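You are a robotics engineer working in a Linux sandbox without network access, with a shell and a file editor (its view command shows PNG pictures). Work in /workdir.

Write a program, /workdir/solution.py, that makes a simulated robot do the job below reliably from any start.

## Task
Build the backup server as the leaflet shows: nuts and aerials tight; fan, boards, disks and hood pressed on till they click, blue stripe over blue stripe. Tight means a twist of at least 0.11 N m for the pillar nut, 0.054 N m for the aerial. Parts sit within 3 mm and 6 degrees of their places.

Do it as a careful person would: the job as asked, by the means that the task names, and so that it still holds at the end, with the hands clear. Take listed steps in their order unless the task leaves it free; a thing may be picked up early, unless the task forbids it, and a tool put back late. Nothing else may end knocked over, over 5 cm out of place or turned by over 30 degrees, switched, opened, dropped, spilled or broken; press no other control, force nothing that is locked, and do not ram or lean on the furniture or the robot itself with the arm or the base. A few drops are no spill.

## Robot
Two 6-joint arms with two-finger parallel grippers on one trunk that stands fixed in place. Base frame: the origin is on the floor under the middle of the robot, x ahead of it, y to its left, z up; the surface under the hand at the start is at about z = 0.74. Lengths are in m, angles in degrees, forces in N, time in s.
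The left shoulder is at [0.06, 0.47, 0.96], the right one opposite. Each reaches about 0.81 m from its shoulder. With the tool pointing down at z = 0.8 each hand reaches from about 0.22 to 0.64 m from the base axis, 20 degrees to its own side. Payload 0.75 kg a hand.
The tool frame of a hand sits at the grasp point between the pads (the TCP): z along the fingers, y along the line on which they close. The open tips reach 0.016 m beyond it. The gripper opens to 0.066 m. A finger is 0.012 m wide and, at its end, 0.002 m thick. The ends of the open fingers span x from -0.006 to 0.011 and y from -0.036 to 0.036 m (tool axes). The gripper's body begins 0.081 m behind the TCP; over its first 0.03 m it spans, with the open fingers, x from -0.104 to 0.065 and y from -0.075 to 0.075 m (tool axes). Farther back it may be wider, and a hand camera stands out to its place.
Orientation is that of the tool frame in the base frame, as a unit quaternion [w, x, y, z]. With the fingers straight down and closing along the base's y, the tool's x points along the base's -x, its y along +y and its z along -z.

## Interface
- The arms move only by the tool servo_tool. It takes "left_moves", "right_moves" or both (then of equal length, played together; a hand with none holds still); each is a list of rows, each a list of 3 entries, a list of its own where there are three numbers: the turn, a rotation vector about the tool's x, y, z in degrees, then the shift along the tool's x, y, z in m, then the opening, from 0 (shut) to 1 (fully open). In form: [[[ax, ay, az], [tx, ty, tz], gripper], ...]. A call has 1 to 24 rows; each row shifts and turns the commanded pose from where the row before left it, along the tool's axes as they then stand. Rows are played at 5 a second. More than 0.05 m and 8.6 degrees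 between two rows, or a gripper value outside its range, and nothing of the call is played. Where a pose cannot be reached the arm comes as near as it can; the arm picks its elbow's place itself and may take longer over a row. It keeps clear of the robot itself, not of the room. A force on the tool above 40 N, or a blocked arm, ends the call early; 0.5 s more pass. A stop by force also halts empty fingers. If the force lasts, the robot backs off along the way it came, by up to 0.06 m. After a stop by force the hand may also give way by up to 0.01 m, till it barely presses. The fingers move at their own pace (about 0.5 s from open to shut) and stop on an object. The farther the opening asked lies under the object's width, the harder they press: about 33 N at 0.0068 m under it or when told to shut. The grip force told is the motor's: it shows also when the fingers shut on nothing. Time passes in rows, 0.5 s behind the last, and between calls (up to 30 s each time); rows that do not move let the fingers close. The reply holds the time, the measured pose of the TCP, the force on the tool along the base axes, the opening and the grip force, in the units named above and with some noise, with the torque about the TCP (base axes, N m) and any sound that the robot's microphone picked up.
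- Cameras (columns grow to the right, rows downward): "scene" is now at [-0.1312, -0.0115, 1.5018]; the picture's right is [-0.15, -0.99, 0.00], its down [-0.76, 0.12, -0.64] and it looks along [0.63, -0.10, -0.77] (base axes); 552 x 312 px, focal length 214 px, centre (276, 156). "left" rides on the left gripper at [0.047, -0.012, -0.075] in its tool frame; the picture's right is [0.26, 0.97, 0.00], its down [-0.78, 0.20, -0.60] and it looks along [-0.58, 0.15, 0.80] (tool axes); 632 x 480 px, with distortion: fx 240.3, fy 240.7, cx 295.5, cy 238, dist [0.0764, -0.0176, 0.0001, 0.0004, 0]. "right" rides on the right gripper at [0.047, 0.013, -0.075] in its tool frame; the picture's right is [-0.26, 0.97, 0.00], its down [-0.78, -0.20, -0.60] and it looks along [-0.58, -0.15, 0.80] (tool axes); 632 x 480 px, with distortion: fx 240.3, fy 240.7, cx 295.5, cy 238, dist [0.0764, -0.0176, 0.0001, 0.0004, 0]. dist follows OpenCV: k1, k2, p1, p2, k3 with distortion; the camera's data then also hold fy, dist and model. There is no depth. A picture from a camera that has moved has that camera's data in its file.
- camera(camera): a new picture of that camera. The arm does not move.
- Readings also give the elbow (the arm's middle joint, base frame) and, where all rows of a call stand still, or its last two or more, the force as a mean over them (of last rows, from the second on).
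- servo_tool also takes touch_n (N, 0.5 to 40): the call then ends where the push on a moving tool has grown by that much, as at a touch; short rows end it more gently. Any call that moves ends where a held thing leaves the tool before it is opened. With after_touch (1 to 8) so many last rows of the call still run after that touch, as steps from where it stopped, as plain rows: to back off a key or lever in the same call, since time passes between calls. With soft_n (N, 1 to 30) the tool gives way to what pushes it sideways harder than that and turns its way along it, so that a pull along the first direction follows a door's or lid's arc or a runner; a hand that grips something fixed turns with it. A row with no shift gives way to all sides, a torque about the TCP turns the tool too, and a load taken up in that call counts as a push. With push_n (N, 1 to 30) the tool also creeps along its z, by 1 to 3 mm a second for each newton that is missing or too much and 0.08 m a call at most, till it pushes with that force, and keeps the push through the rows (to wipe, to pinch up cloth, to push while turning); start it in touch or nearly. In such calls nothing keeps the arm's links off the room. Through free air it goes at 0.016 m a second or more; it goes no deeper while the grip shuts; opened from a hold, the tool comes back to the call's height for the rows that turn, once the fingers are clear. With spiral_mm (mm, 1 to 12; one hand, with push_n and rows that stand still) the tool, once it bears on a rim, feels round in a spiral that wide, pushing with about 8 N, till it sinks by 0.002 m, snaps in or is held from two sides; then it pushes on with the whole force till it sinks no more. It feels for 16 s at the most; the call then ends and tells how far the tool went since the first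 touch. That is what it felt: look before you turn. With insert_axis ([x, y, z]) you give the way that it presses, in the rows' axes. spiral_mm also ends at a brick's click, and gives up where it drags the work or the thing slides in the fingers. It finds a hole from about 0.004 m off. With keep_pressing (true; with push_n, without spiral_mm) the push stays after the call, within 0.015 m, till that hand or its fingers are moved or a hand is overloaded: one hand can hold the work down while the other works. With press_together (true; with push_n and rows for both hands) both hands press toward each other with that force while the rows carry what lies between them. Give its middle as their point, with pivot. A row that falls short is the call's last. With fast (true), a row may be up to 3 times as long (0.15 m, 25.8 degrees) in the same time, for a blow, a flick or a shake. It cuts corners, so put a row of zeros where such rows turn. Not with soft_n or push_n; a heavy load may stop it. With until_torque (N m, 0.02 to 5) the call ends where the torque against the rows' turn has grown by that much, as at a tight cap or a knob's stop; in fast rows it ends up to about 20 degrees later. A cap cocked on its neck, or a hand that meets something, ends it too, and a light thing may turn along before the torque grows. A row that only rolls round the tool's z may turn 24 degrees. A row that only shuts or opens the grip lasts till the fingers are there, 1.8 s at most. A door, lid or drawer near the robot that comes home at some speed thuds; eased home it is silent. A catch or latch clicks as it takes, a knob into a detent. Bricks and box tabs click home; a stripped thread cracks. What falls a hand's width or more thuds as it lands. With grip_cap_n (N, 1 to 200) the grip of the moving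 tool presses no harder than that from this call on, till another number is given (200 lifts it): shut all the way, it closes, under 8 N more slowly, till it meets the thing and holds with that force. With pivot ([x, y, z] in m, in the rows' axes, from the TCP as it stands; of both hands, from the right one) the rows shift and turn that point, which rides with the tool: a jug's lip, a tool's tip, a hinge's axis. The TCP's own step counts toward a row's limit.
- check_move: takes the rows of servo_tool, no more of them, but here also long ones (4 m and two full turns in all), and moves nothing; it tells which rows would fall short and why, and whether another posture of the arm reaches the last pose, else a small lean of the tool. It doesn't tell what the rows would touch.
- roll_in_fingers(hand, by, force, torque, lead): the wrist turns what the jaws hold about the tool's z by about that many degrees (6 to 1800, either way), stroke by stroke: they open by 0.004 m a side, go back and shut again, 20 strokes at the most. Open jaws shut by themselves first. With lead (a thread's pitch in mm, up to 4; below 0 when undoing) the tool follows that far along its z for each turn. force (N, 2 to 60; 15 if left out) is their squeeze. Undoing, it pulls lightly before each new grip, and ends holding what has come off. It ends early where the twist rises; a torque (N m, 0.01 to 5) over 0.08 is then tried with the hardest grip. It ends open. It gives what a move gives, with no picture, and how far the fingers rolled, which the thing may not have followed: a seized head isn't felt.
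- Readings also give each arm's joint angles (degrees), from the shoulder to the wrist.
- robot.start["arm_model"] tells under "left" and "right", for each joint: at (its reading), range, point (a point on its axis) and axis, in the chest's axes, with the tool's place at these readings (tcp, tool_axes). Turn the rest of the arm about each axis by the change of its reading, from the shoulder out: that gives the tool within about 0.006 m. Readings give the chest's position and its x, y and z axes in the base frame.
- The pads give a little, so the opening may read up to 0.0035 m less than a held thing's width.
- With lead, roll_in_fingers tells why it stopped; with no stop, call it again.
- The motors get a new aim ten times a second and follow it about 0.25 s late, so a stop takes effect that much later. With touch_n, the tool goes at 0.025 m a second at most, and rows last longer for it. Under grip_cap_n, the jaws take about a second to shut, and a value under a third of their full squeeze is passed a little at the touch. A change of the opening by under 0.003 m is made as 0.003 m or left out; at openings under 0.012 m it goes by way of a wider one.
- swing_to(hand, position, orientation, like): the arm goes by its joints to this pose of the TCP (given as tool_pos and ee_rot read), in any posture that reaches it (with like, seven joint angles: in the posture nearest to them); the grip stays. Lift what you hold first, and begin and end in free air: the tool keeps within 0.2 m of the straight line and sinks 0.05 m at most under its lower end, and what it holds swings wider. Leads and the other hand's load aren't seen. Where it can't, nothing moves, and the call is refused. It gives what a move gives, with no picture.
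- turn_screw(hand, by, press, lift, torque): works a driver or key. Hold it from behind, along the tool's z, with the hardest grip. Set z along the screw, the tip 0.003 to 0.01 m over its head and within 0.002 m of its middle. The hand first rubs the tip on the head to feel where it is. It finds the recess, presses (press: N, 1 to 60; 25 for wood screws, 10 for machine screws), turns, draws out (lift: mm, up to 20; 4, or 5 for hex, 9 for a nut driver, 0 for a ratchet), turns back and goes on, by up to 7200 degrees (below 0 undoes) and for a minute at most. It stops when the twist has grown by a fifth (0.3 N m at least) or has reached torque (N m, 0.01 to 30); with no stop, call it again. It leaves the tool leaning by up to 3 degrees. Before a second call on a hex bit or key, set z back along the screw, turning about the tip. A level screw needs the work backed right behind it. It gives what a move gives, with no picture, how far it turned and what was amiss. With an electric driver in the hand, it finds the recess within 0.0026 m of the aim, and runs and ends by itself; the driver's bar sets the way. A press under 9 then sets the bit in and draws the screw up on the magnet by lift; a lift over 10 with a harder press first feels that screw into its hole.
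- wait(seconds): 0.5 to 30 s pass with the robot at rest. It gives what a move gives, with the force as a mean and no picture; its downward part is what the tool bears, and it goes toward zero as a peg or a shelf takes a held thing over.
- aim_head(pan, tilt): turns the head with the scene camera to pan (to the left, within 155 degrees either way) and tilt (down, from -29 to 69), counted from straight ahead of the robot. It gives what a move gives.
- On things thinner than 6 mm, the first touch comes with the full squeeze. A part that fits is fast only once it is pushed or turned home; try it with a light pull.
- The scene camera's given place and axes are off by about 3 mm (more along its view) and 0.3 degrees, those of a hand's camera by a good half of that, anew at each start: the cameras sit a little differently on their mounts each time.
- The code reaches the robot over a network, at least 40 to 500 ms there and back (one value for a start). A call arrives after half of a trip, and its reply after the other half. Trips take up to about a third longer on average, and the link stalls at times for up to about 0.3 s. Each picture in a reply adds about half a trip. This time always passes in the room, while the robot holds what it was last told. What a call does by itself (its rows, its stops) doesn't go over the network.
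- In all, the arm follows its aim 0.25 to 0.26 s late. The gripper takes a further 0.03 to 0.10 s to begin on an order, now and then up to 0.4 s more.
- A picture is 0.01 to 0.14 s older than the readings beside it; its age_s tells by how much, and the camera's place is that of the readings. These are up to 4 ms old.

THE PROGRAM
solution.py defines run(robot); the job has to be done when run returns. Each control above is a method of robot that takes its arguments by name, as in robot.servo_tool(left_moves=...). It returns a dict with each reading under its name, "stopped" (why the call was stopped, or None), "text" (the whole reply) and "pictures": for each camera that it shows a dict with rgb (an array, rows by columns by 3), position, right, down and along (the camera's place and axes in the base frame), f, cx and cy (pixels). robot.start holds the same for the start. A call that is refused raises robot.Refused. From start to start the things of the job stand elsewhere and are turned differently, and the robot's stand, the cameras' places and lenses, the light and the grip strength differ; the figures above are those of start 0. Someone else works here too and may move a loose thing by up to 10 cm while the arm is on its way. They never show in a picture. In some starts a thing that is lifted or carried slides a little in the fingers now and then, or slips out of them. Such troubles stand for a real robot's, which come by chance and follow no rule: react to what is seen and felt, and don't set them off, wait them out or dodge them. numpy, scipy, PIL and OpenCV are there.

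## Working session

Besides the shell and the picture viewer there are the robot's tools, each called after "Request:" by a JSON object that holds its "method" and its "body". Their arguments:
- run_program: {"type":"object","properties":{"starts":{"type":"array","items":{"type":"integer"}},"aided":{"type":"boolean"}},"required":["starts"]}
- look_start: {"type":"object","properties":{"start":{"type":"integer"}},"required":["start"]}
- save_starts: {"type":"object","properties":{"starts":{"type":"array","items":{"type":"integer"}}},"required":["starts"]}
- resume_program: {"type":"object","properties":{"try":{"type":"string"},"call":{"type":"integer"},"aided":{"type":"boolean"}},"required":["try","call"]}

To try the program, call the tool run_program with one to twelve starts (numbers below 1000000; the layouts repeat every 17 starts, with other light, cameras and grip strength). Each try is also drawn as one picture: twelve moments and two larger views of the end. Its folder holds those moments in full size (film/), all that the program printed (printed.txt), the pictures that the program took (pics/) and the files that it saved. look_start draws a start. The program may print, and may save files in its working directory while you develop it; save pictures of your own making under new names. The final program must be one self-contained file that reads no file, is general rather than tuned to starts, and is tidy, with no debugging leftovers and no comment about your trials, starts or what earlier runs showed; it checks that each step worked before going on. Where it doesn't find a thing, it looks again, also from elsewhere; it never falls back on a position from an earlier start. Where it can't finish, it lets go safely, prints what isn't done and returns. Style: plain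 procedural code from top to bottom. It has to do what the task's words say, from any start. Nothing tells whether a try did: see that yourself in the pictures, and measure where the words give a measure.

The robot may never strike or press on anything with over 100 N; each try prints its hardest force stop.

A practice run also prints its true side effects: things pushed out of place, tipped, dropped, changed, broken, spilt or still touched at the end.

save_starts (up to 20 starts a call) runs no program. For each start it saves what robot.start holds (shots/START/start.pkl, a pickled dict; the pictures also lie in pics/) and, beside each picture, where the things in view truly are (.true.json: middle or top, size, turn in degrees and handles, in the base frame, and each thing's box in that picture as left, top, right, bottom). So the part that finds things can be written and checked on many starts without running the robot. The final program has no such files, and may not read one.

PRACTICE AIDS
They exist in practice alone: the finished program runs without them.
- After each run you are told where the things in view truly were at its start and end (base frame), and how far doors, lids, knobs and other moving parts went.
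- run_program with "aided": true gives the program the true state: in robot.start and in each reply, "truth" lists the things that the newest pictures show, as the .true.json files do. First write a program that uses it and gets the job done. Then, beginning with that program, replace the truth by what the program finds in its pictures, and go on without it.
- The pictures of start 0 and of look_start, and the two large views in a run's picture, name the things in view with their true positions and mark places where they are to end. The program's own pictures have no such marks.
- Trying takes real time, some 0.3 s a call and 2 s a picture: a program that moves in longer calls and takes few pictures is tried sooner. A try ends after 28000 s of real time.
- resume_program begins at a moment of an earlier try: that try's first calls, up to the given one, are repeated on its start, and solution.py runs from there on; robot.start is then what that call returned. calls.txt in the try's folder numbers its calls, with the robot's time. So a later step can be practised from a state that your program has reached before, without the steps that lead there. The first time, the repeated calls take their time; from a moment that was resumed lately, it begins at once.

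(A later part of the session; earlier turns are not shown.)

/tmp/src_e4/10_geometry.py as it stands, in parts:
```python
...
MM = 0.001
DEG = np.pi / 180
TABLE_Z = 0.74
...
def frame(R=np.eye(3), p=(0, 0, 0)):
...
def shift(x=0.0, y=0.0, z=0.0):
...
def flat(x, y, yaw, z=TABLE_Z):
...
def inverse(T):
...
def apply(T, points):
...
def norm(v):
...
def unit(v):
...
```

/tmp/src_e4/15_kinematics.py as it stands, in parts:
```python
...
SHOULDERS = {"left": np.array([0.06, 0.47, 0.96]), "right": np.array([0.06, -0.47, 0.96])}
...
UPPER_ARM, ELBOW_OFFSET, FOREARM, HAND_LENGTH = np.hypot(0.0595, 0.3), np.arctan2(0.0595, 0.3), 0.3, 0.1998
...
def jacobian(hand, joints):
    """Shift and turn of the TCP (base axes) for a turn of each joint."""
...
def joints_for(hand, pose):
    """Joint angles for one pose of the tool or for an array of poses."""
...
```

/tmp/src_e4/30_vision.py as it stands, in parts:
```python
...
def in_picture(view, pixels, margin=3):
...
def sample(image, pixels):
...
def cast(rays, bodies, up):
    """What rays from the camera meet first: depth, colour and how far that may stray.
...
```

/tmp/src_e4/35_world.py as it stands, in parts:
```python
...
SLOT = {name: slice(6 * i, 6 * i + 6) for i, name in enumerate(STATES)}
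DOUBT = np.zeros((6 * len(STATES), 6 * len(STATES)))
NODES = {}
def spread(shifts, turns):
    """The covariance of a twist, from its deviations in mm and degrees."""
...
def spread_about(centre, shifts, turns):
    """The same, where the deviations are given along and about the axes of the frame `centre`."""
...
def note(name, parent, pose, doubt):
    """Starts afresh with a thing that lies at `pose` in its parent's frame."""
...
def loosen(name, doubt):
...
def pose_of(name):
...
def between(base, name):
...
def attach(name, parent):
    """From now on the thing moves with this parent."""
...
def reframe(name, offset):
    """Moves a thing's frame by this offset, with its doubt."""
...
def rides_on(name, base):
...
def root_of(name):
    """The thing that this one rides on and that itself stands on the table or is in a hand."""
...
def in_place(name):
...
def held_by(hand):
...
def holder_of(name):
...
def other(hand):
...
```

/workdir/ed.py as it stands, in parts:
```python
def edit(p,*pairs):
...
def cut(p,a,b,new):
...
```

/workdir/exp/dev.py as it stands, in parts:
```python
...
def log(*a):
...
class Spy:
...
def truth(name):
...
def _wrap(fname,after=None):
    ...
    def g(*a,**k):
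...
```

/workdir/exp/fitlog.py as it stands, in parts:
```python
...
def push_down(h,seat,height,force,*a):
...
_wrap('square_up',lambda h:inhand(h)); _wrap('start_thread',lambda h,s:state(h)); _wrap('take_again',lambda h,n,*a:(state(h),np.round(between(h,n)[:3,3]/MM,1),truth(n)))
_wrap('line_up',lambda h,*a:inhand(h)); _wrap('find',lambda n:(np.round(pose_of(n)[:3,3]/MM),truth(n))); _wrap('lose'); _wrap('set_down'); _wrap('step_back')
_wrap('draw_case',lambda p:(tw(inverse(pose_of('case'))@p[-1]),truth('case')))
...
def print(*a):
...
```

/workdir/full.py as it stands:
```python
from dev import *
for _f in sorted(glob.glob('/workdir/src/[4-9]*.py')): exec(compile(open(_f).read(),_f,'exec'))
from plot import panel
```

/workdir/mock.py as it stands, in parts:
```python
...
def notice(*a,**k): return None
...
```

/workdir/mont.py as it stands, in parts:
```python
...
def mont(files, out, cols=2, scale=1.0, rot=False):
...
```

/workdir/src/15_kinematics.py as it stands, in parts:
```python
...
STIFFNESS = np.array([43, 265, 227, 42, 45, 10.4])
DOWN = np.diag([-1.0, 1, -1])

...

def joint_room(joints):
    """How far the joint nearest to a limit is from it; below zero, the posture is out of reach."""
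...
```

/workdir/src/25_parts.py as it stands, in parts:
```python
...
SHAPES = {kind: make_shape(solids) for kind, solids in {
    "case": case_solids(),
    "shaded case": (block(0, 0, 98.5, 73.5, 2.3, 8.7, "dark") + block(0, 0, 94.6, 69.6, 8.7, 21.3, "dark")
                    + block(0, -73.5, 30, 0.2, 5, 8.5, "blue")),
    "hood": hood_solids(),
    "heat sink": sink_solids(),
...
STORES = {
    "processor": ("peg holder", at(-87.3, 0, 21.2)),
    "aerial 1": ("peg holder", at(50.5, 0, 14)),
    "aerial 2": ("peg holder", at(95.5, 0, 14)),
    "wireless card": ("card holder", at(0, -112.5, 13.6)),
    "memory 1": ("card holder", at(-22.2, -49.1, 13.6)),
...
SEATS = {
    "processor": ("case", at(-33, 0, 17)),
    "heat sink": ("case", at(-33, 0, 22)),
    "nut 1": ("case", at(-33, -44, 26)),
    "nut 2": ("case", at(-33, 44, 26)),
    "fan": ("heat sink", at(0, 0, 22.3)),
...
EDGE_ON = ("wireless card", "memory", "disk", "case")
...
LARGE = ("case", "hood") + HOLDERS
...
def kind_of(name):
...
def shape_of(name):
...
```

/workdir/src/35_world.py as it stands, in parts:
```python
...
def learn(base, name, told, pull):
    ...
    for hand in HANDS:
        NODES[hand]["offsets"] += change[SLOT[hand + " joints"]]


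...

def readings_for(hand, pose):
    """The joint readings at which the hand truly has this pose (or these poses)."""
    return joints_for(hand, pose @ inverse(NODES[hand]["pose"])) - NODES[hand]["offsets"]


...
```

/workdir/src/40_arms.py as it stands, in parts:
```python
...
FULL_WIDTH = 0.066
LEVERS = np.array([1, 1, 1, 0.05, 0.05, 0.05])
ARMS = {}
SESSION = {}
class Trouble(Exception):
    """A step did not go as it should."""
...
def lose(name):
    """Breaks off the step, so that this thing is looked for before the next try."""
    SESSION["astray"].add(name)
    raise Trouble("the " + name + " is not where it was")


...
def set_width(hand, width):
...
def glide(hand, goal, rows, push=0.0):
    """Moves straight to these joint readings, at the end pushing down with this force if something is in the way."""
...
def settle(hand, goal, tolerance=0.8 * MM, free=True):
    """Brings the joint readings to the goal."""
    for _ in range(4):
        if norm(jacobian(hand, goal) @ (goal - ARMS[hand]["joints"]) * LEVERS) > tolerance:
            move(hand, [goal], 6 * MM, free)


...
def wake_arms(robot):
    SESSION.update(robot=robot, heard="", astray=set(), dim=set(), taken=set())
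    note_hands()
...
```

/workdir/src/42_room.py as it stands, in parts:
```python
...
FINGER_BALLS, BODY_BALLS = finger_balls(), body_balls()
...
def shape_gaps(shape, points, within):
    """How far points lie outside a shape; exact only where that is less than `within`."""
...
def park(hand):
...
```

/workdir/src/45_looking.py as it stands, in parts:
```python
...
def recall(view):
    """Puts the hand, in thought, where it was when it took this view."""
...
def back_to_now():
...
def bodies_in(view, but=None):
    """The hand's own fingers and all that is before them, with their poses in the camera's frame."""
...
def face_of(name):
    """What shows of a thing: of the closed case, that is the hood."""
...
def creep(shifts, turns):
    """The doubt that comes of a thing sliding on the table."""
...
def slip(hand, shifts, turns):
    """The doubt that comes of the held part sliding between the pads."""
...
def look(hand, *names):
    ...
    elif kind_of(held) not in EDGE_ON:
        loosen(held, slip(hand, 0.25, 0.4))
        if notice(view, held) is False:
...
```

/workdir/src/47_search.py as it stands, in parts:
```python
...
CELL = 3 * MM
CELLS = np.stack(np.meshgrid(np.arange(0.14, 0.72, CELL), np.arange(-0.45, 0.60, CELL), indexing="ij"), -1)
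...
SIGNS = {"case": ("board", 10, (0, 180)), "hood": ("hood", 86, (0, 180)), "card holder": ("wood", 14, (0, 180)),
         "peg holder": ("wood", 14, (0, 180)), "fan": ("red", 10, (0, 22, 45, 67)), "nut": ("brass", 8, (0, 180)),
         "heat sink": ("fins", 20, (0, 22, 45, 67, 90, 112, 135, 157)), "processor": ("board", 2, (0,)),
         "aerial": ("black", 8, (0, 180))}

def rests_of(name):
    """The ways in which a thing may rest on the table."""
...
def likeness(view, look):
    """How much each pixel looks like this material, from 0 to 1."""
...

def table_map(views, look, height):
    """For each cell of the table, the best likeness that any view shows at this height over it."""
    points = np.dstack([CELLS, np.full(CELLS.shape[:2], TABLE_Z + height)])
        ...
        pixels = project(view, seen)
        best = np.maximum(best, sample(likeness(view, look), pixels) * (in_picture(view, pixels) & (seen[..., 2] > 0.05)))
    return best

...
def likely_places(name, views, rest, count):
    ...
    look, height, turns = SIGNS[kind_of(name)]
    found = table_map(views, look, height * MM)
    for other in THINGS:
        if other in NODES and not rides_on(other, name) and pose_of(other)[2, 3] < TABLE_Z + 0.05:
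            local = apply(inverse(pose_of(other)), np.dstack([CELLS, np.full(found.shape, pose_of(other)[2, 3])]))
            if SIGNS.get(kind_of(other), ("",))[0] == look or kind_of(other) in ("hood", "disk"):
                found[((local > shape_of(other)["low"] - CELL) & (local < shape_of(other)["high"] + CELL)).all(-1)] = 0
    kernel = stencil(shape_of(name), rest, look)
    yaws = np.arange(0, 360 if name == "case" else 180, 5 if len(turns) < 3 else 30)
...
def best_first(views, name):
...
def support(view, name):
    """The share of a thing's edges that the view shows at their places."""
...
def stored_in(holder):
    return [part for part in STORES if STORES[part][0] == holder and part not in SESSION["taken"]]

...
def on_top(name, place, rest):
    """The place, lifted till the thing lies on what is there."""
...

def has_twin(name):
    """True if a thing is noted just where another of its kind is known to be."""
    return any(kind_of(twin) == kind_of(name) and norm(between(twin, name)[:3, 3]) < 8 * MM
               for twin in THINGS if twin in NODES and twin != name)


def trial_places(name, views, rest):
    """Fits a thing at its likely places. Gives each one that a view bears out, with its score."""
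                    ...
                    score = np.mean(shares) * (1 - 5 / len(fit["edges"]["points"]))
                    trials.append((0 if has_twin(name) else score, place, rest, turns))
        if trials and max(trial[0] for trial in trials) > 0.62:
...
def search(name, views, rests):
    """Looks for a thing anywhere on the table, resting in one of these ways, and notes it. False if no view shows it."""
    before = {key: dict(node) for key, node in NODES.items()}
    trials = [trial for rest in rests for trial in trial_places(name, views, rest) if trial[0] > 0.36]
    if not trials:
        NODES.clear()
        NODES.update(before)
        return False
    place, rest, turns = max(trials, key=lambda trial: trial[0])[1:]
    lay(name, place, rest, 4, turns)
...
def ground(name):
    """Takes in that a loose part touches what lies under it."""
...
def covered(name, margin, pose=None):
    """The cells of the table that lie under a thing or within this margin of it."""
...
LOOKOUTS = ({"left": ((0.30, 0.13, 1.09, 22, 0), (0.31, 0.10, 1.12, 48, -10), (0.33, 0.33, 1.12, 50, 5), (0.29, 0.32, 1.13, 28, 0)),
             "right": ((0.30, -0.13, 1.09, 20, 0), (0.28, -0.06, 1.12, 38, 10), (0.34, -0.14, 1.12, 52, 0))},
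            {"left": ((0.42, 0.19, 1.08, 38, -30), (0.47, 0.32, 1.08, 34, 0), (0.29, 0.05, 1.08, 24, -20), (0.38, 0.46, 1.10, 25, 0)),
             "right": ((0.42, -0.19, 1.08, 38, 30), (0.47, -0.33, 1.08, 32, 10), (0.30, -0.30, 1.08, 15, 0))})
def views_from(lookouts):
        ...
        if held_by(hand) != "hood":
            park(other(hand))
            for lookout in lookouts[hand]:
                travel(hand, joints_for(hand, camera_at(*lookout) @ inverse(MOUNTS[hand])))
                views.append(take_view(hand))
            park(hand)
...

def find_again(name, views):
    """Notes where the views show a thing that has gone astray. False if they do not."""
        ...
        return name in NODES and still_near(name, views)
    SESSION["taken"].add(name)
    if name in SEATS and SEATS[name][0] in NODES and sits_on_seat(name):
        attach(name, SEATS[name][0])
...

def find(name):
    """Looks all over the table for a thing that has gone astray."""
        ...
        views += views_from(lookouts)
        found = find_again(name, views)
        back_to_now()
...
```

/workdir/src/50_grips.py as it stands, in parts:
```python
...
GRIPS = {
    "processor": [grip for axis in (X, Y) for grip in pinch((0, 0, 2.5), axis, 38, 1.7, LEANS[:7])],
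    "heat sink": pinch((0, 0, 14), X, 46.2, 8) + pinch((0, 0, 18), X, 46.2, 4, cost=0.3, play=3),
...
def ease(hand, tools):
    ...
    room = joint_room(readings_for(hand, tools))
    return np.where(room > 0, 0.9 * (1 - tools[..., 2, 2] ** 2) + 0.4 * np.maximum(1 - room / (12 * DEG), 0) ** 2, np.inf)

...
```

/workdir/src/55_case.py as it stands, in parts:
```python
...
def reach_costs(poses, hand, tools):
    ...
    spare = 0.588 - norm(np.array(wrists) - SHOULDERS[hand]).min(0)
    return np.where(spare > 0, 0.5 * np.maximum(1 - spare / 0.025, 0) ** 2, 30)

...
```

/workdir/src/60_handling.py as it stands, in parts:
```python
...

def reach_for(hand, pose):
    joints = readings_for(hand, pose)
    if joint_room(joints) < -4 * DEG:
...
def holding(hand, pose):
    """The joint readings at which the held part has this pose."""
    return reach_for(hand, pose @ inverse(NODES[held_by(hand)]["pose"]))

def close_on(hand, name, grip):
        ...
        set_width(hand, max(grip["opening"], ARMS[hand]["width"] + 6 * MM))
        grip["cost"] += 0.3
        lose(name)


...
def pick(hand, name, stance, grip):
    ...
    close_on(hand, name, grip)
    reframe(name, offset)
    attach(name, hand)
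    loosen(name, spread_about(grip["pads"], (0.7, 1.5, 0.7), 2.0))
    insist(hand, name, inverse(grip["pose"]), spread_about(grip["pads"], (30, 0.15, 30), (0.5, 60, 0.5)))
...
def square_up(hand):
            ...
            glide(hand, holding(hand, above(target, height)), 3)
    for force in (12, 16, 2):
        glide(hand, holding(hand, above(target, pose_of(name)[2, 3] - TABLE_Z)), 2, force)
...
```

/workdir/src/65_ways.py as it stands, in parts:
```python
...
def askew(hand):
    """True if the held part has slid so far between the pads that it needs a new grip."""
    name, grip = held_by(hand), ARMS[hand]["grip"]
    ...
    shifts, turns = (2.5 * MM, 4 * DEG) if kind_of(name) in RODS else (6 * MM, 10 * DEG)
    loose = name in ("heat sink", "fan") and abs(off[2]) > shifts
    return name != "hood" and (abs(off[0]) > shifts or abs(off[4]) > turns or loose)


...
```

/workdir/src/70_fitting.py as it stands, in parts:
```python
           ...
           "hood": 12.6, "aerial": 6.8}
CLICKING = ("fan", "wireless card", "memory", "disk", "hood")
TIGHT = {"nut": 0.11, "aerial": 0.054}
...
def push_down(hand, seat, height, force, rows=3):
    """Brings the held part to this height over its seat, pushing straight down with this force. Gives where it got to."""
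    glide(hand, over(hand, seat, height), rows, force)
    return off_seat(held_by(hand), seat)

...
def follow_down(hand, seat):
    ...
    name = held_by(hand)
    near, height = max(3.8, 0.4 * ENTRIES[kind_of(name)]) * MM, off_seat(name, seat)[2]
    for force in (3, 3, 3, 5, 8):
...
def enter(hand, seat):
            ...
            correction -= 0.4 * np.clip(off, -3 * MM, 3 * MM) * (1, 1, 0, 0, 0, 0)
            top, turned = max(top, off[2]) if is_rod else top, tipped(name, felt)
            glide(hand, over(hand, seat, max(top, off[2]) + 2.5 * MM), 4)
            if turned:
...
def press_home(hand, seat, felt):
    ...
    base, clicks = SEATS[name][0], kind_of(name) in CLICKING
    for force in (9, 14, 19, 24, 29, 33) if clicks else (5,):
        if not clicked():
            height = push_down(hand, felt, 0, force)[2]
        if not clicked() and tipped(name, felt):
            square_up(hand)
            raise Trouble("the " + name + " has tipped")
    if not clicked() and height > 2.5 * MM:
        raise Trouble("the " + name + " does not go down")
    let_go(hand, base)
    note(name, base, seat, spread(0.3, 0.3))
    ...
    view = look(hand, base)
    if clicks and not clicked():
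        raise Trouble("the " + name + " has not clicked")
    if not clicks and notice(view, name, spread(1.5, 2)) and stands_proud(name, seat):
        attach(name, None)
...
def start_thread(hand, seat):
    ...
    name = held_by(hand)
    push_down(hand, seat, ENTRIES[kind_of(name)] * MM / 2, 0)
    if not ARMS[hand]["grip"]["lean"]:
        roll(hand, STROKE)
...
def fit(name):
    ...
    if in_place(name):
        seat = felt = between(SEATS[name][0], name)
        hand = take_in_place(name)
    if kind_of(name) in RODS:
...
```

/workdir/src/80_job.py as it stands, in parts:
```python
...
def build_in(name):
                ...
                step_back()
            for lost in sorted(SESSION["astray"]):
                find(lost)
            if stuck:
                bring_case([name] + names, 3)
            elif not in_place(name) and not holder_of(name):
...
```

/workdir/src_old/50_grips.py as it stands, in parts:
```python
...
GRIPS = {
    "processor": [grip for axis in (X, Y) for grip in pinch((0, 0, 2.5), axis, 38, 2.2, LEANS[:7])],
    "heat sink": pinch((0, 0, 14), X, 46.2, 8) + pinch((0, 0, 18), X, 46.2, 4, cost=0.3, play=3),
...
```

```bash
cd /workdir && cat ed.py && cat > /tmp/e1.py <<'E'
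from ed import edit,cut
edit('15',
("DOWN = np.diag","REACH, GIVE = 0.593, 5 * DEG\nDOWN = np.diag"),
("def joint_room(joints):",'''def within_reach(hand, pose, pivot=np.zeros(3)):
    """Leans poses that are just out of reach a little about a point of the tool, which brings the wrist nearer."""
    centre, lever = pose[..., :3, :3] @ pivot + pose[..., :3, 3], pose[..., :3, :3] @ (-HAND_LENGTH * Z - pivot)
    out = centre + lever - SHOULDERS[hand]
    axis = np.cross(unit(out), lever)
    lean = unit(axis) * np.clip((norm(out) - REACH) / (norm(axis) + 1e-9), 0, GIVE)[..., None]
    R = Rotation.from_rotvec(lean.reshape(-1, 3)).as_matrix().reshape(lean.shape + (3,))
    return frame(R, centre - (R @ centre[..., None])[..., 0]) @ pose


def joint_room(joints):'''))
edit('35',
('NODES[hand]["offsets"] += change[SLOT[hand + " joints"]]','NODES[hand]["offsets"] = NODES[hand]["offsets"] + change[SLOT[hand + " joints"]]'),
('''def readings_for(hand, pose):
    """The joint readings at which the hand truly has this pose (or these poses)."""
    return joints_for(hand, pose @ inverse(NODES[hand]["pose"])) - NODES[hand]["offsets"]
''','''def readings_for(hand, pose, pivot=np.zeros(3)):
    """The joint readings at which the hand truly has this pose (or these poses)."""
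    return joints_for(hand, within_reach(hand, pose @ inverse(NODES[hand]["pose"]), pivot)) - NODES[hand]["offsets"]


def beliefs():
    return {name: dict(node) for name, node in NODES.items()}, DOUBT.copy()


def believe(nodes, doubt):
    NODES.clear()
    NODES.update({name: dict(node) for name, node in nodes.items()})
    DOUBT[:] = doubt
'''))
edit('40',
('''    for _ in range(4):
        if norm(jacobian(hand, goal) @ (goal - ARMS[hand]["joints"]) * LEVERS) > tolerance:''',
'''    for allowed in tolerance * np.linspace(1, 2, 7):
        if norm(jacobian(hand, goal) @ (goal - ARMS[hand]["joints"]) * LEVERS) > allowed:'''),
('astray=set(), dim=set(), taken=set())','astray=set(), dim=set(), origins={}, misses=[])'))
edit('45',
("loosen(held, slip(hand, 0.25, 0.4))","loosen(held, slip(hand, 0.25, 0.25))"))
edit('47',
('''    for other in THINGS:
        if other in NODES and not rides_on(other, name) and pose_of(other)[2, 3] < TABLE_Z + 0.05:
            local = apply(inverse(pose_of(other)), np.dstack([CELLS, np.full(found.shape, pose_of(other)[2, 3])]))
            if SIGNS.get(kind_of(other), ("",))[0] == look or kind_of(other) in ("hood", "disk"):
                found[((local > shape_of(other)["low"] - CELL) & (local < shape_of(other)["high"] + CELL)).all(-1)] = 0
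''','''    for thing in THINGS:
        if thing in NODES and not rides_on(thing, name) and pose_of(thing)[2, 3] < TABLE_Z + 0.05:
            if SIGNS.get(kind_of(thing), ("",))[0] == look or kind_of(thing) in ("hood", "disk"):
                found[covered(thing, CELL)] = 0
    if kind_of(name) == "aerial":
        roof = pose_of("hood")[2, 3] + (86 + height) * MM
        gaps = shape_gaps(SHAPES["hood"], apply(inverse(pose_of("hood")), np.dstack([CELLS, np.full(found.shape, roof)])), 1)
        found = np.where(covered("hood", 0), table_map(views, look, roof - TABLE_Z) * (gaps > 5 * MM), found).astype(np.float32)
'''),
('part not in SESSION["taken"]]','part not in SESSION["origins"]]'),
('''def has_twin(name):
    """True if a thing is noted just where another of its kind is known to be."""
    return any(kind_of(twin) == kind_of(name) and norm(between(twin, name)[:3, 3]) < 8 * MM
               for twin in THINGS if twin in NODES and twin != name)
''','''def credit(name):
    """How credible a thing is where it is noted: not at all where its twin is, and less where the fingers have missed it."""
    if any(kind_of(twin) == kind_of(name) and norm(between(twin, name)[:3, 3]) < 8 * MM
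           for twin in THINGS if twin in NODES and twin != name):
        return 0
    return 0.75 ** sum(missed == name and norm(place - pose_of(name)[:3, 3]) < 0.012 for missed, place in SESSION["misses"])
'''),
('''                    trials.append((0 if has_twin(name) else score, place, rest, turns))''',
'''                    trials += [(score * credit(name), place, rest, turns)] if score > 0.36 and credit(name) else []'''),
('''    before = {key: dict(node) for key, node in NODES.items()}
    trials = [trial for rest in rests for trial in trial_places(name, views, rest) if trial[0] > 0.36]
    if not trials:
        NODES.clear()
        NODES.update(before)
        return False
''','''    before = beliefs()
    trials = [trial for rest in rests for trial in trial_places(name, views, rest)]
    if not trials:
        believe(*before)
        return False
'''),
('''            park(other(hand))
            for lookout''','''            park(other(hand))
            if not held_by(hand):
                set_width(hand, FULL_WIDTH)
            for lookout'''))
cut('47','def find_again(name, views):','def find(name):','''def find_large(name, views):
    """Notes where the views show the case, the hood or a holder that has gone astray. False if they do not."""
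    if name in NODES and still_near(name, views):
        return True
    if face_of(name) == name:
        return search(name, views, rests_of(name))
    seat = SEATS["hood"][1]
    if not search("hood", views, [seat]):
        return False
    note("case", None, pose_of("hood") @ inverse(seat), creep(2, 1))
    note("hood", "case", seat, spread(0.2, 0.1))
    return True


def find_small(name, views):
    """Notes where the views show a part: where it was, where it was taken from, on its seat or elsewhere. False if nowhere."""
    before, trials, (base, seat) = beliefs(), [], SEATS[name]
    haunts = [(node["parent"], node["pose"]) for node in (NODES.get(name), SESSION["origins"].get(name)) if node]
    haunts += [(base, seat @ shift(z=2 * MM))] if name in SESSION["origins"] and (base == "case" or in_place(base)) else []
    for haunt in haunts + [None]:
        believe(*before)
        if haunt:
            note(name, *haunt, spread(2, 3))
            found = any([notice(recall(view), name) for view in best_first(views, name)[:3]])
        else:
            found = kind_of(name) in SIGNS and search(name, views, rests_of(name))
        share = np.mean([support(view, name) for view in best_first(views, name)[:3]] or 0) if found else 0
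        trials += [(share * credit(name), beliefs())] if share > 0.4 and credit(name) else []
    believe(*max(trials, key=lambda trial: trial[0])[1] if trials else before)
    if trials and sits_on_seat(name):
        attach(name, base)
    elif trials and NODES[name]["parent"] in (None, base):
        attach(name, None)
        ground(name)
    if trials:
        SESSION["origins"].setdefault(name, dict(NODES[name]))
    return bool(trials)


''')
edit('47',("found = find_again(name, views)","found = (find_large if name in LARGE else find_small)(name, views)"))
edit('50',
("for grip in pinch((0, 0, 2.5), axis, 38, 1.7, LEANS[:7])]","for grip in pinch((0, 0, 2.5), axis, 38, 2.2, LEANS[:7])]"),
('''    return np.where(room > 0, 0.9 * (1 - tools[..., 2, 2] ** 2) + 0.4 * np.maximum(1 - room / (12 * DEG), 0) ** 2, np.inf)''',
'''    give = norm(within_reach(hand, tools)[..., :3, 2] - tools[..., :3, 2]) / DEG
    return np.where(room > 0, 0.9 * (1 - tools[..., 2, 2] ** 2) + 0.4 * np.maximum(1 - room / (12 * DEG), 0) ** 2 + 0.4 * give, np.inf)'''))
edit('55',
("np.where(spare > 0, 0.5 * np.maximum(1 - spare / 0.025, 0) ** 2, 30)","np.where(spare > -0.017, 0.5 * np.maximum(1 - spare / 0.025, 0) ** 2 + np.maximum(-spare, 0) / 0.002, 30)"))
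edit('60',
('''def reach_for(hand, pose):
    joints = readings_for(hand, pose)''','''def reach_for(hand, pose, pivot=np.zeros(3)):
    joints = readings_for(hand, pose, pivot)'''),
('''    return reach_for(hand, pose @ inverse(NODES[held_by(hand)]["pose"]))''','''    in_hand = NODES[held_by(hand)]["pose"]
    return reach_for(hand, pose @ inverse(in_hand), in_hand[:3, 3])'''),
('''        grip["cost"] += 0.3
        lose(name)''','''        grip["cost"] += 0.3
        SESSION["misses"].append((name, pose_of(name)[:3, 3]))
        lose(name)'''),
('''    reframe(name, offset)
    attach(name, hand)
    loosen(name, spread_about(grip["pads"], (0.7, 1.5, 0.7), 2.0))''','''    SESSION["origins"][name] = dict(NODES[name])
    reframe(name, offset)
    attach(name, hand)
    loosen(name, spread_about(grip["pads"], (0.7, 1.5, 0.7), (2, 0.8 if stance[2, 2] > 0.99 else 2, 2)))'''),
('''    SESSION["taken"].add(name)
''',''),
("for force in (12, 16, 2):","for force in (12, 20, 2):"))
edit('65',
('''    loose = name in ("heat sink", "fan") and abs(off[2]) > shifts
    return name != "hood" and (abs(off[0]) > shifts or abs(off[4]) > turns or loose)''',
'''    loose = name in ("heat sink", "fan") and abs(off[2]) > shifts
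    deep = name == "processor" and apply(between(name, hand), FINGER_BALLS[:, :3])[:, 2].min() < -1.1 * MM
    return name != "hood" and (abs(off[0]) > shifts or abs(off[4]) > turns or loose or deep)'''),
('''    """True if the held part has slid so far between the pads that it needs a new grip."""''',
'''    """True if the held part needs a new grip: it has slid between the pads, or the fingertips would touch down before it."""'''))
edit('70',
('''CLICKING = (''','''# How far over its seat a part may still be when it rests on its catch (mm).
CATCHES = {"disk": 2.8, "hood": 5}
CLICKING = ('''),
('''    glide(hand, over(hand, seat, height), rows, force)
''','''    glide(hand, over(hand, seat, min(height, off_seat(held_by(hand), seat)[2] - 1 * MM)), rows, force)
'''),
("near, height = max(3.8, 0.4 * ENTRIES[kind_of(name)]) * MM,","near, height = CATCHES.get(kind_of(name), 3.8) * MM,"),
('''tipped(name, felt)
            glide''','''tipped(name, felt) or off_seat(name, felt)[2] < top - 7 * MM
            glide'''))
cut('70','    for force in (9, 14, 19','    let_go(hand, base)','''    for force in (9, 14, 19, 24, 29, 33) if clicks else (5,):
        if not clicked() and not tipped(name, felt):
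            push_down(hand, felt, 0, force)
    if not (clicked() if clicks else off_seat(name, felt)[2] < 2.5 * MM):
        if kind_of(name) in EDGE_ON:
            square_up(hand)
        raise Trouble("the " + name + " does not go home")
''')
edit('70',('''    if clicks and not clicked():
        raise Trouble("the " + name + " has not clicked")
''',''),
('''        seat = felt = between(SEATS[name][0], name)
''','''        SESSION["heard"], seat = "", between(SEATS[name][0], name)
        felt = seat
'''),
('''    push_down(hand, seat, ENTRIES[kind_of(name)] * MM / 2, 0)
''','''    if push_down(hand, seat, ENTRIES[kind_of(name)] * MM / 2, 0)[2] > (ENTRIES[kind_of(name)] - 0.5) * MM:
        raise Trouble("the " + name + " does not stay on its stud")
'''))
edit('80',
('''            if stuck:
''','''            if attempt and holder_of(name) and kind_of(name) not in EDGE_ON + LARGE:
                ARMS[holder_of(name)]["grip"]["cost"] += 0.3
                set_down(name)
            if stuck:
'''))
E
PYTHONPATH=. python3 /tmp/e1.py && grep -n "taken" src/* exp/dev.py exp/fitlog.py mock.py t*.py | cut -c1-140; cat t_search.py | head -40
```

```text
def edit(p,*pairs):
    import glob
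    p=glob.glob('/workdir/src/'+p+'*')[0] if not p.startswith('/') else p
    s=open(p).read()
    for o,n in pairs:
        assert o in s,o
        s=s.replace(o,n)
    open(p,'w').write(s)
def cut(p,a,b,new):
    import glob
    p=glob.glob('/workdir/src/'+p+'*')[0] if not p.startswith('/') else p
    s=open(p).read(); i=s.index(a); j=s.index(b,i) if b else len(s)
    open(p,'w').write(s[:i]+new+s[j:])
src/47_search.py:299:    """Notes where the views show a part: where it was, where it was taken from, on its seat or elsewhere. False if now
src/50_grips.py:57:    """The poses that a part may be taken to have when it is gripped, and what each costs.
src/50_grips.py:133:    taken = np.any([covered(name, 0) for name in THINGS if name in NODES and not any(rides_on(name, b) for b in but)], a
src/50_grips.py:135:                      cv2.distanceTransform((~taken).astype(np.uint8), cv2.DIST_L2, 5) * CELL - CELL / 2)
src/50_grips.py:158:        if all(norm(spot - taken) > 0.02 + 0.1 * abs(spot[1]) for taken in chosen) and len(chosen) < 70:
src/60_handling.py:5:# The case is drawn with most of its weight taken off the table. The waist is soft, so its aim goes ahead.
exp/dev.py:28:    pass; SESSION.update(dict(astray=set(),dim=set(),taken=set()),**s); SESSION.update(robot=Spy(robot),heard=""); _N[0]=c
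mock.py:51:    n,d,S=pickle.load(open(f'/tmp/world{s}.pkl','rb')); NODES.clear(); NODES.update(n); DOUBT[:]=d; SESSION.update(S,robot=R,hear
t_search.py:8:    SESSION.update(taken=set()); [ARMS.setdefault(h,dict(width=0.066)) for h in HANDS]
tf2.py:3:SESSION.update(taken=set()); [ARMS.setdefault(h,dict(width=0.066)) for h in HANDS]
from sv import *
def err(name,P,T):
    k=kind_of(name); c=apply(P,(shape_of(name)['low']+shape_of(name)['high'])/2)
    t=min(T[k],key=lambda t:norm(t['centre'][:2]-c[:2])); sym={'fan':90,'heat sink':180,'nut':360}.get(k,360)
    dy=(heading(P)/DEG-t['yaw']+sym/2)%sym-sym/2 if k!='nut' else np.arccos(P[2,2])/DEG-t['tilt']
    return '%d,%d,%d/%d'%(*np.round((c-t['centre'])*1000,0),round(dy))
def survey_offline(s):
    SESSION.update(taken=set()); [ARMS.setdefault(h,dict(width=0.066)) for h in HANDS]
    V,T=load_survey(s); note_hands()
    calibrate(V)
    N=('case','hood','card holder','peg holder','fan','heat sink','nut 1','nut 2')
    ok=[search(name,V,rests_of(name)[:1]) for name in N]
    think_again(V)
    return V,T,N,ok
if __name__=='__main__':
  ims=[]
  for s in map(int,sys.argv[1:]):
    t0=time.time(); V,T,N,ok=survey_offline(s)
    print(s,' '.join(n[:4]+':'+(err(n,pose_of(n),T) if o else 'MISSING') for n,o in zip(N,ok)),round(time.time()-t0),flush=True)
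    if all(ok):
        map_the_table(V); pickle.dump((NODES,DOUBT,dict(SESSION)),open(f'/tmp/world{s}.pkl','wb'))
```

```bash
cd /workdir && cat > /tmp/e2.py <<'E'
from ed import edit,cut
cut('47','def find(name):',None,'''def find_strays():
    """Looks all over the table for the things that have gone astray."""
    views = []
    for lookouts in LOOKOUTS:
        views += views_from(lookouts) if SESSION["astray"] else []
        for name in sorted(SESSION["astray"], key=lambda name: (name not in LARGE, THINGS.index(name))):
            was = pose_of(name)[:3, 3] if name in NODES else np.zeros(3)
            if (find_large if name in LARGE else find_small)(name, views):
                SESSION["astray"].remove(name)
                if norm(pose_of(name)[:3, 3] - was) < 5 * MM and name not in [missed for missed, _ in SESSION["misses"]]:
                    SESSION["dim"].add(name)
        back_to_now()
    if SESSION["astray"]:
        raise Trouble("nowhere to be seen: " + ", ".join(SESSION["astray"]))
''')
edit('47',("if trials and sits_on_seat(name):","if trials and base in NODES and sits_on_seat(name):"))
edit('40',('''    SESSION["astray"].add(name)
''','''    SESSION["astray"] |= {name, root_of(name) if name in NODES else name}
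'''),("so that this thing is looked for","so that this thing and what it stands on are looked for"))
edit('80',('''            for lost in sorted(SESSION["astray"]):
                find(lost)
''','''            find_strays()
'''))
edit('/workdir/exp/dev.py',("taken=set()","origins={},misses=[]"))
edit('/workdir/t_search.py',("taken=set()","origins={},misses=[]"))
edit('/workdir/exp/fitlog.py',("_wrap('find',lambda n:(np.round(pose_of(n)[:3,3]/MM),truth(n)));","[_wrap(k,lambda n,v:n in NODES and (NODES[n]['parent'],np.round(pose_of(n)[:3,3]/MM),np.round(pose_of(n)[2,2],2),truth(n))) for k in ('find_small','find_large')];"),
("_wrap('lose');","_wrap('lose'); _wrap('close_on',lambda h,*a:state(h));"))
edit('/workdir/exp/fitlog.py',("_wrap('close_on',lambda h,*a:state(h));",""))
E
PYTHONPATH=. python3 /tmp/e2.py; cat >> exp/fitlog.py <<'E'
_close=close_on
def close_on(h,n,g):
    try: _close(h,n,g)
    except Trouble: log('   MISSED',n,'wanted %.1f'%(g['width']/MM),_W[0]); raise
_W=[None]; _sw=set_width
def set_width(h,w):
    _sw(h,w)
    if w==0: _W[0]=state(h)
E
sed -n 45,56p mock.py | cut -c1-260; cat > t8.py <<'E'
from t5 import *
import full,time
def views_of(run,a,b):
    C=[int(l.split()[0].strip(':.')) for l in open(glob.glob('runs/'+run+'*')[0]+'/calls.txt') if 'camera' in l]
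    return [view_at(run,c) for c in C if a<=c<=b]
if __name__=='__main__':
  for run,ck,name,a,b in (('048_start57','setback1','processor',118,134),('048_start59','setback1','aerial 1',640,657),('048_start58','setback1','processor',89,105)):
    state(run,ck); SESSION.update(origins={n:None for n in SESSION['taken']},misses=[])
    if run=='048_start57': SESSION['origins'][name]=dict(parent='peg holder',pose=STORES[name][1])
    V=views_of(run,a,b); B=beliefs(); t=time.time()
    print(run,find_small(name,V),NODES[name]['parent'],pose_of(name)[:3,3]/MM,pose_of(name)[:3,2],[round(support(v,name),2) for v in best_first(V,name)],time.time()-t)
    believe(*B); r=search(name,V,rests_of(name)); print('  search',r,r and (pose_of(name)[:3,3]/MM,pose_of(name)[:3,2]))
E
python3 t8.py
```

```text
    r=_side(h)
    if r is None: ST['out'].append('NOWATCH')
    return r
WATCH=os.environ.get('WATCH')
class R: Refused=KeyboardInterrupt
def loadw(s):
    n,d,S=pickle.load(open(f'/tmp/world{s}.pkl','rb')); NODES.clear(); NODES.update(n); DOUBT[:]=d; SESSION.update(S,robot=R,heard='',astray=set(),dim=set(),taken=set())
    for k,v in GRIPS.items():
        for g,c in zip(v,GRIP0[k]): g['cost']=c
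    for h in HANDS:
        q=joints_for(h,frame(DOWN,(0.28,SHOULDERS[h][1],1.04))); ARMS[h]=dict(opening=1.0,load=0.0,slack=np.zeros((2,6)),drift=np.zeros(6),joints=q,aim=q,width=0.066); stand_at(h,q)
def simulate(s):
048_start57 True peg holder [223.1 -23.9 760.7] [ 0. -0.  1.] [np.float64(0.81), np.float64(0.82)] 0.7773547172546387
  search False False
048_start59 False hood [340.7 145.8 840.8] [ 0. -0.  1.] [np.float64(0.02), np.float64(0.1)] 1.6626613140106201
  search False False
048_start58 True peg holder [323.3 -50.9 760.6] [0. 0. 1.] [np.float64(0.87), np.float64(0.88), np.float64(0.83), np.float64(0.84), np.float64(0.71)] 0.678056001663208
  search False False
```

```bash
cd /workdir && sed -i 's/taken=set())/origins={},misses=[])/' mock.py && cat > t9.py <<'E'
from t8 import *
from mont import mont
ims=[]
state('048_start59','setback1'); SESSION.update(origins={},misses=[]); V=views_of('048_start59',640,657)
for v in V[:1]+V[4:6]: ims.append(cv2.resize(v['rgb'][...,::-1],None,fx=0.8,fy=0.8))
m=lambda a: cv2.resize(np.dstack([(np.clip(a,0,1)*255).astype(np.uint8)[::-1,::-1]]*3),(505,384),interpolation=cv2.INTER_NEAREST)
ims.append(m(table_map(V,'black',0.103)*(0.5+0.5*covered('hood',0))))
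state('048_start57','setback1'); V=views_of('048_start57',118,134)
ims.append(m(table_map(V,'board',0.024)))
ims.append(cv2.resize(V[0]['rgb'][:96,90:216,::-1],None,fx=4,fy=4))
mont(ims,'v/a.png',3)
E
python3 t9.py
```

```text
(no output)
```

View /workdir/v/a.png

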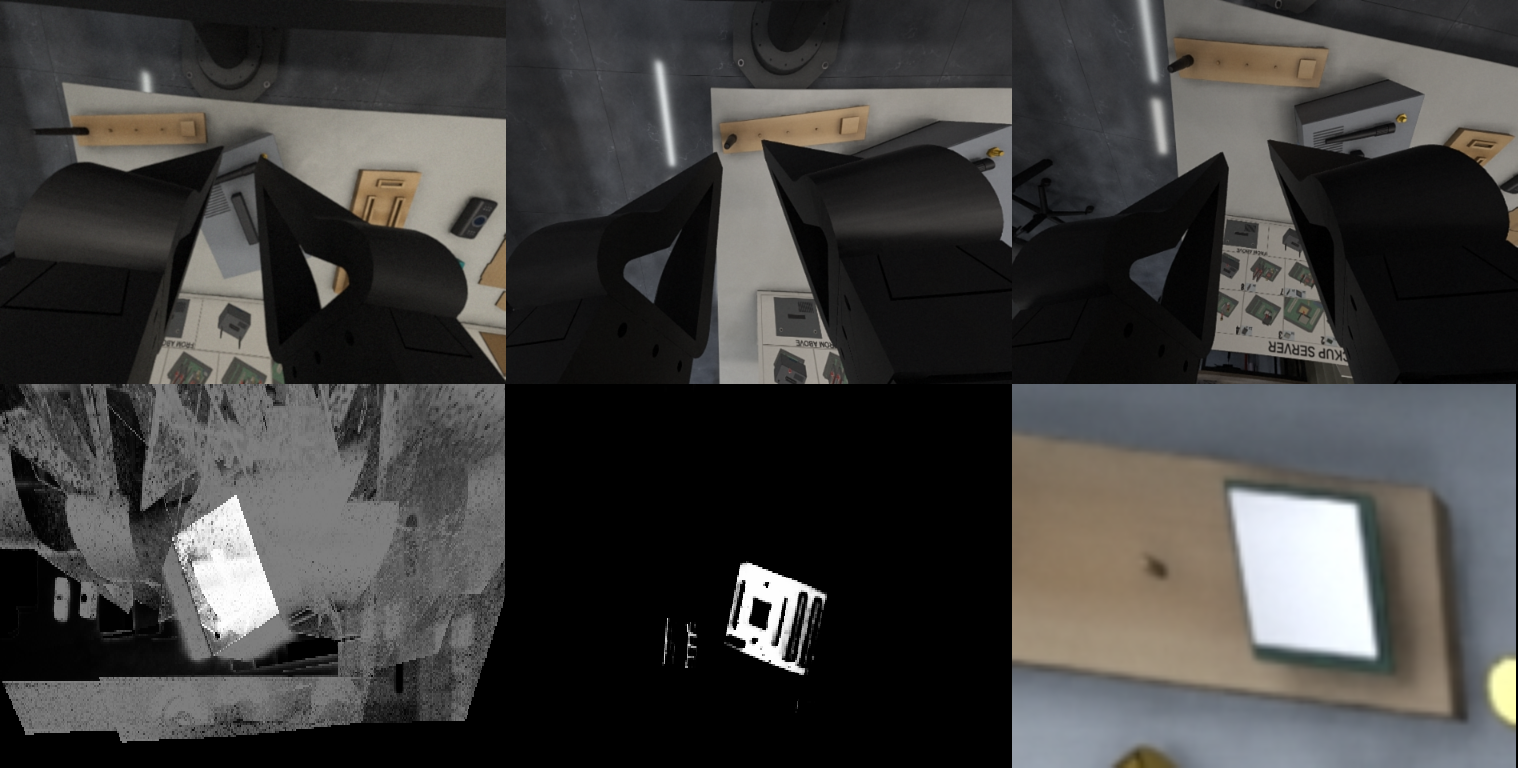

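```bash
cd /workdir && cat > /tmp/e3.py <<'E'
from ed import edit,cut
edit('47',
('''        best = np.maximum(best, sample(likeness(view, look), pixels) * (in_picture(view, pixels) & (seen[..., 2] > 0.05)))
''','''        shows = in_picture(view, pixels) & (seen[..., 2] > 0.05)
        if look == "black":
            shows &= SESSION["bare"] > 0
            shows[shows] = cast(seen[shows] / seen[shows, 2:], bodies_in(recall(view), but), Z)[0] > seen[shows, 2]
            shows = cv2.erode(shows.astype(np.uint8), np.ones((3, 3)))
        best = np.maximum(best, sample(likeness(view, look), pixels) * shows)
'''),
('''def table_map(views, look, height):
    """For each cell of the table, the best likeness that any view shows at this height over it."""''',
'''def table_map(views, look, height, but=None):
    """For each cell of the table, the best likeness that any view shows at this height over it.

    Fingers and shaded walls are black too, so for that look only cells count that nothing known hides.
    """'''),
("found = table_map(views, look, height * MM)","found = table_map(views, look, height * MM, name)"),
('''        roof = pose_of("hood")[2, 3] + (86 + height) * MM
        gaps = shape_gaps(SHAPES["hood"], apply(inverse(pose_of("hood")), np.dstack([CELLS, np.full(found.shape, roof)])), 1)
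        found = np.where(covered("hood", 0), table_map(views, look, roof - TABLE_Z) * (gaps > 5 * MM), found).astype(np.float32)
''','''        found += covered("hood", 0) * table_map(views, look, pose_of("hood")[2, 3] - TABLE_Z + (86 + height) * MM, name)
'''),
(''' "processor": ("board", 2, (0,)),
         "aerial"''','''
         "aerial"'''))
cut('47','def find_small(name, views):','def find_strays','''def haunts(name):
    """Where a part may be (parent, pose, doubt): where it was, where it was taken from, and on its seat.

    The processor has no colour that gives it away, so it is also tried all round those places.
    """
    base, seat = SEATS[name]
    nodes = [node for node in (NODES.get(name), SESSION["origins"].get(name)) if node]
    if name in SESSION["origins"] and (base == "case" or in_place(base)):
        nodes.append(dict(parent=base, pose=seat @ shift(z=2 * MM)))
    places = [(node["parent"], node["pose"], spread(2, 3)) for node in nodes]
    if name == "processor":
        ends, spots = np.array([(pose_of(parent) @ pose)[:2, 3] for parent, pose, _ in places]), CELLS[::12, ::12].reshape(-1, 2)
        near = (norm(spots[:, None] - ends).mean(1) < norm(ends - ends.mean(0)).mean() + 0.08) & (SESSION["bare"][::12, ::12].ravel() > 0)
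        places += [(None, on_top(name, flat(*spot, 0), np.eye(4)), spread((8, 8, 1), (0.5, 0.5, 18))) for spot in spots[near]]
    return places


def find_small(name, views):
    """Notes where the views best show a part that has gone astray. False if nowhere."""
    before, trials, base = beliefs(), [], SEATS[name][0]
    for haunt in haunts(name) + [None]:
        believe(*before)
        if haunt:
            note(name, *haunt)
            found = any([notice(recall(view), name) for view in best_first(views, name)[:2]])
        else:
            found = kind_of(name) in SIGNS and search(name, views, rests_of(name))
        share = np.mean([support(view, name) for view in best_first(views, name)[:3]] or 0) if found else 0
        trials += [(share * credit(name), beliefs())] if share > 0.4 and credit(name) else []
    believe(*max(trials, key=lambda trial: trial[0])[1] if trials else before)
    if trials and base in NODES and sits_on_seat(name):
        attach(name, base)
    elif trials and NODES[name]["parent"] in (None, base):
        attach(name, None)
        ground(name)
    if trials:
        SESSION["origins"].setdefault(name, dict(NODES[name]))
    return bool(trials)


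''')
E
PYTHONPATH=. python3 /tmp/e3.py; cat > t8.py <<'E'
from t5 import *
import full,time
def views_of(run,a,b):
    C=[int(l.split()[0].strip(':.')) for l in open(glob.glob('runs/'+run+'*')[0]+'/calls.txt') if 'camera' in l]
    return [view_at(run,c) for c in C if a<=c<=b]
if __name__=='__main__':
  for run,ck,name,a,b in (('048_start57','setback1','processor',118,134),('048_start59','setback1','aerial 1',640,657),('048_start58','setback1','processor',89,105)):
    state(run,ck); SESSION.update(origins={n:None for n in SESSION['taken']},misses=[])
    if name=='processor': SESSION['origins'][name]=dict(parent='peg holder',pose=shift(0.05,0.03)@STORES[name][1]); NODES.pop(name,0)
    V=views_of(run,a,b); B=beliefs(); t=time.time()
    print(run,len(haunts(name)),find_small(name,V),NODES[name]['parent'],pose_of(name)[:3,3]/MM,pose_of(name)[:3,2],[round(support(v,name),2) for v in best_first(V,name)],time.time()-t)
E
python3 t8.py
```

```text
048_start57 65 True None [223.3 -24.5 755.1] [0. 0. 1.] [np.float64(0.49), np.float64(0.44), np.float64(0.75)] 12.6327064037323
048_start59 2 False hood [340.7 145.8 840.8] [ 0. -0.  1.] [np.float64(0.02), np.float64(0.1)] 4.231159925460815
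048_start58 49 True None [323.7 -51.3 754. ] [-0. -0.  1.] [np.float64(0.86), np.float64(0.82), np.float64(0.53), np.float64(0.52), np.float64(0.58)] 8.467450380325317
```

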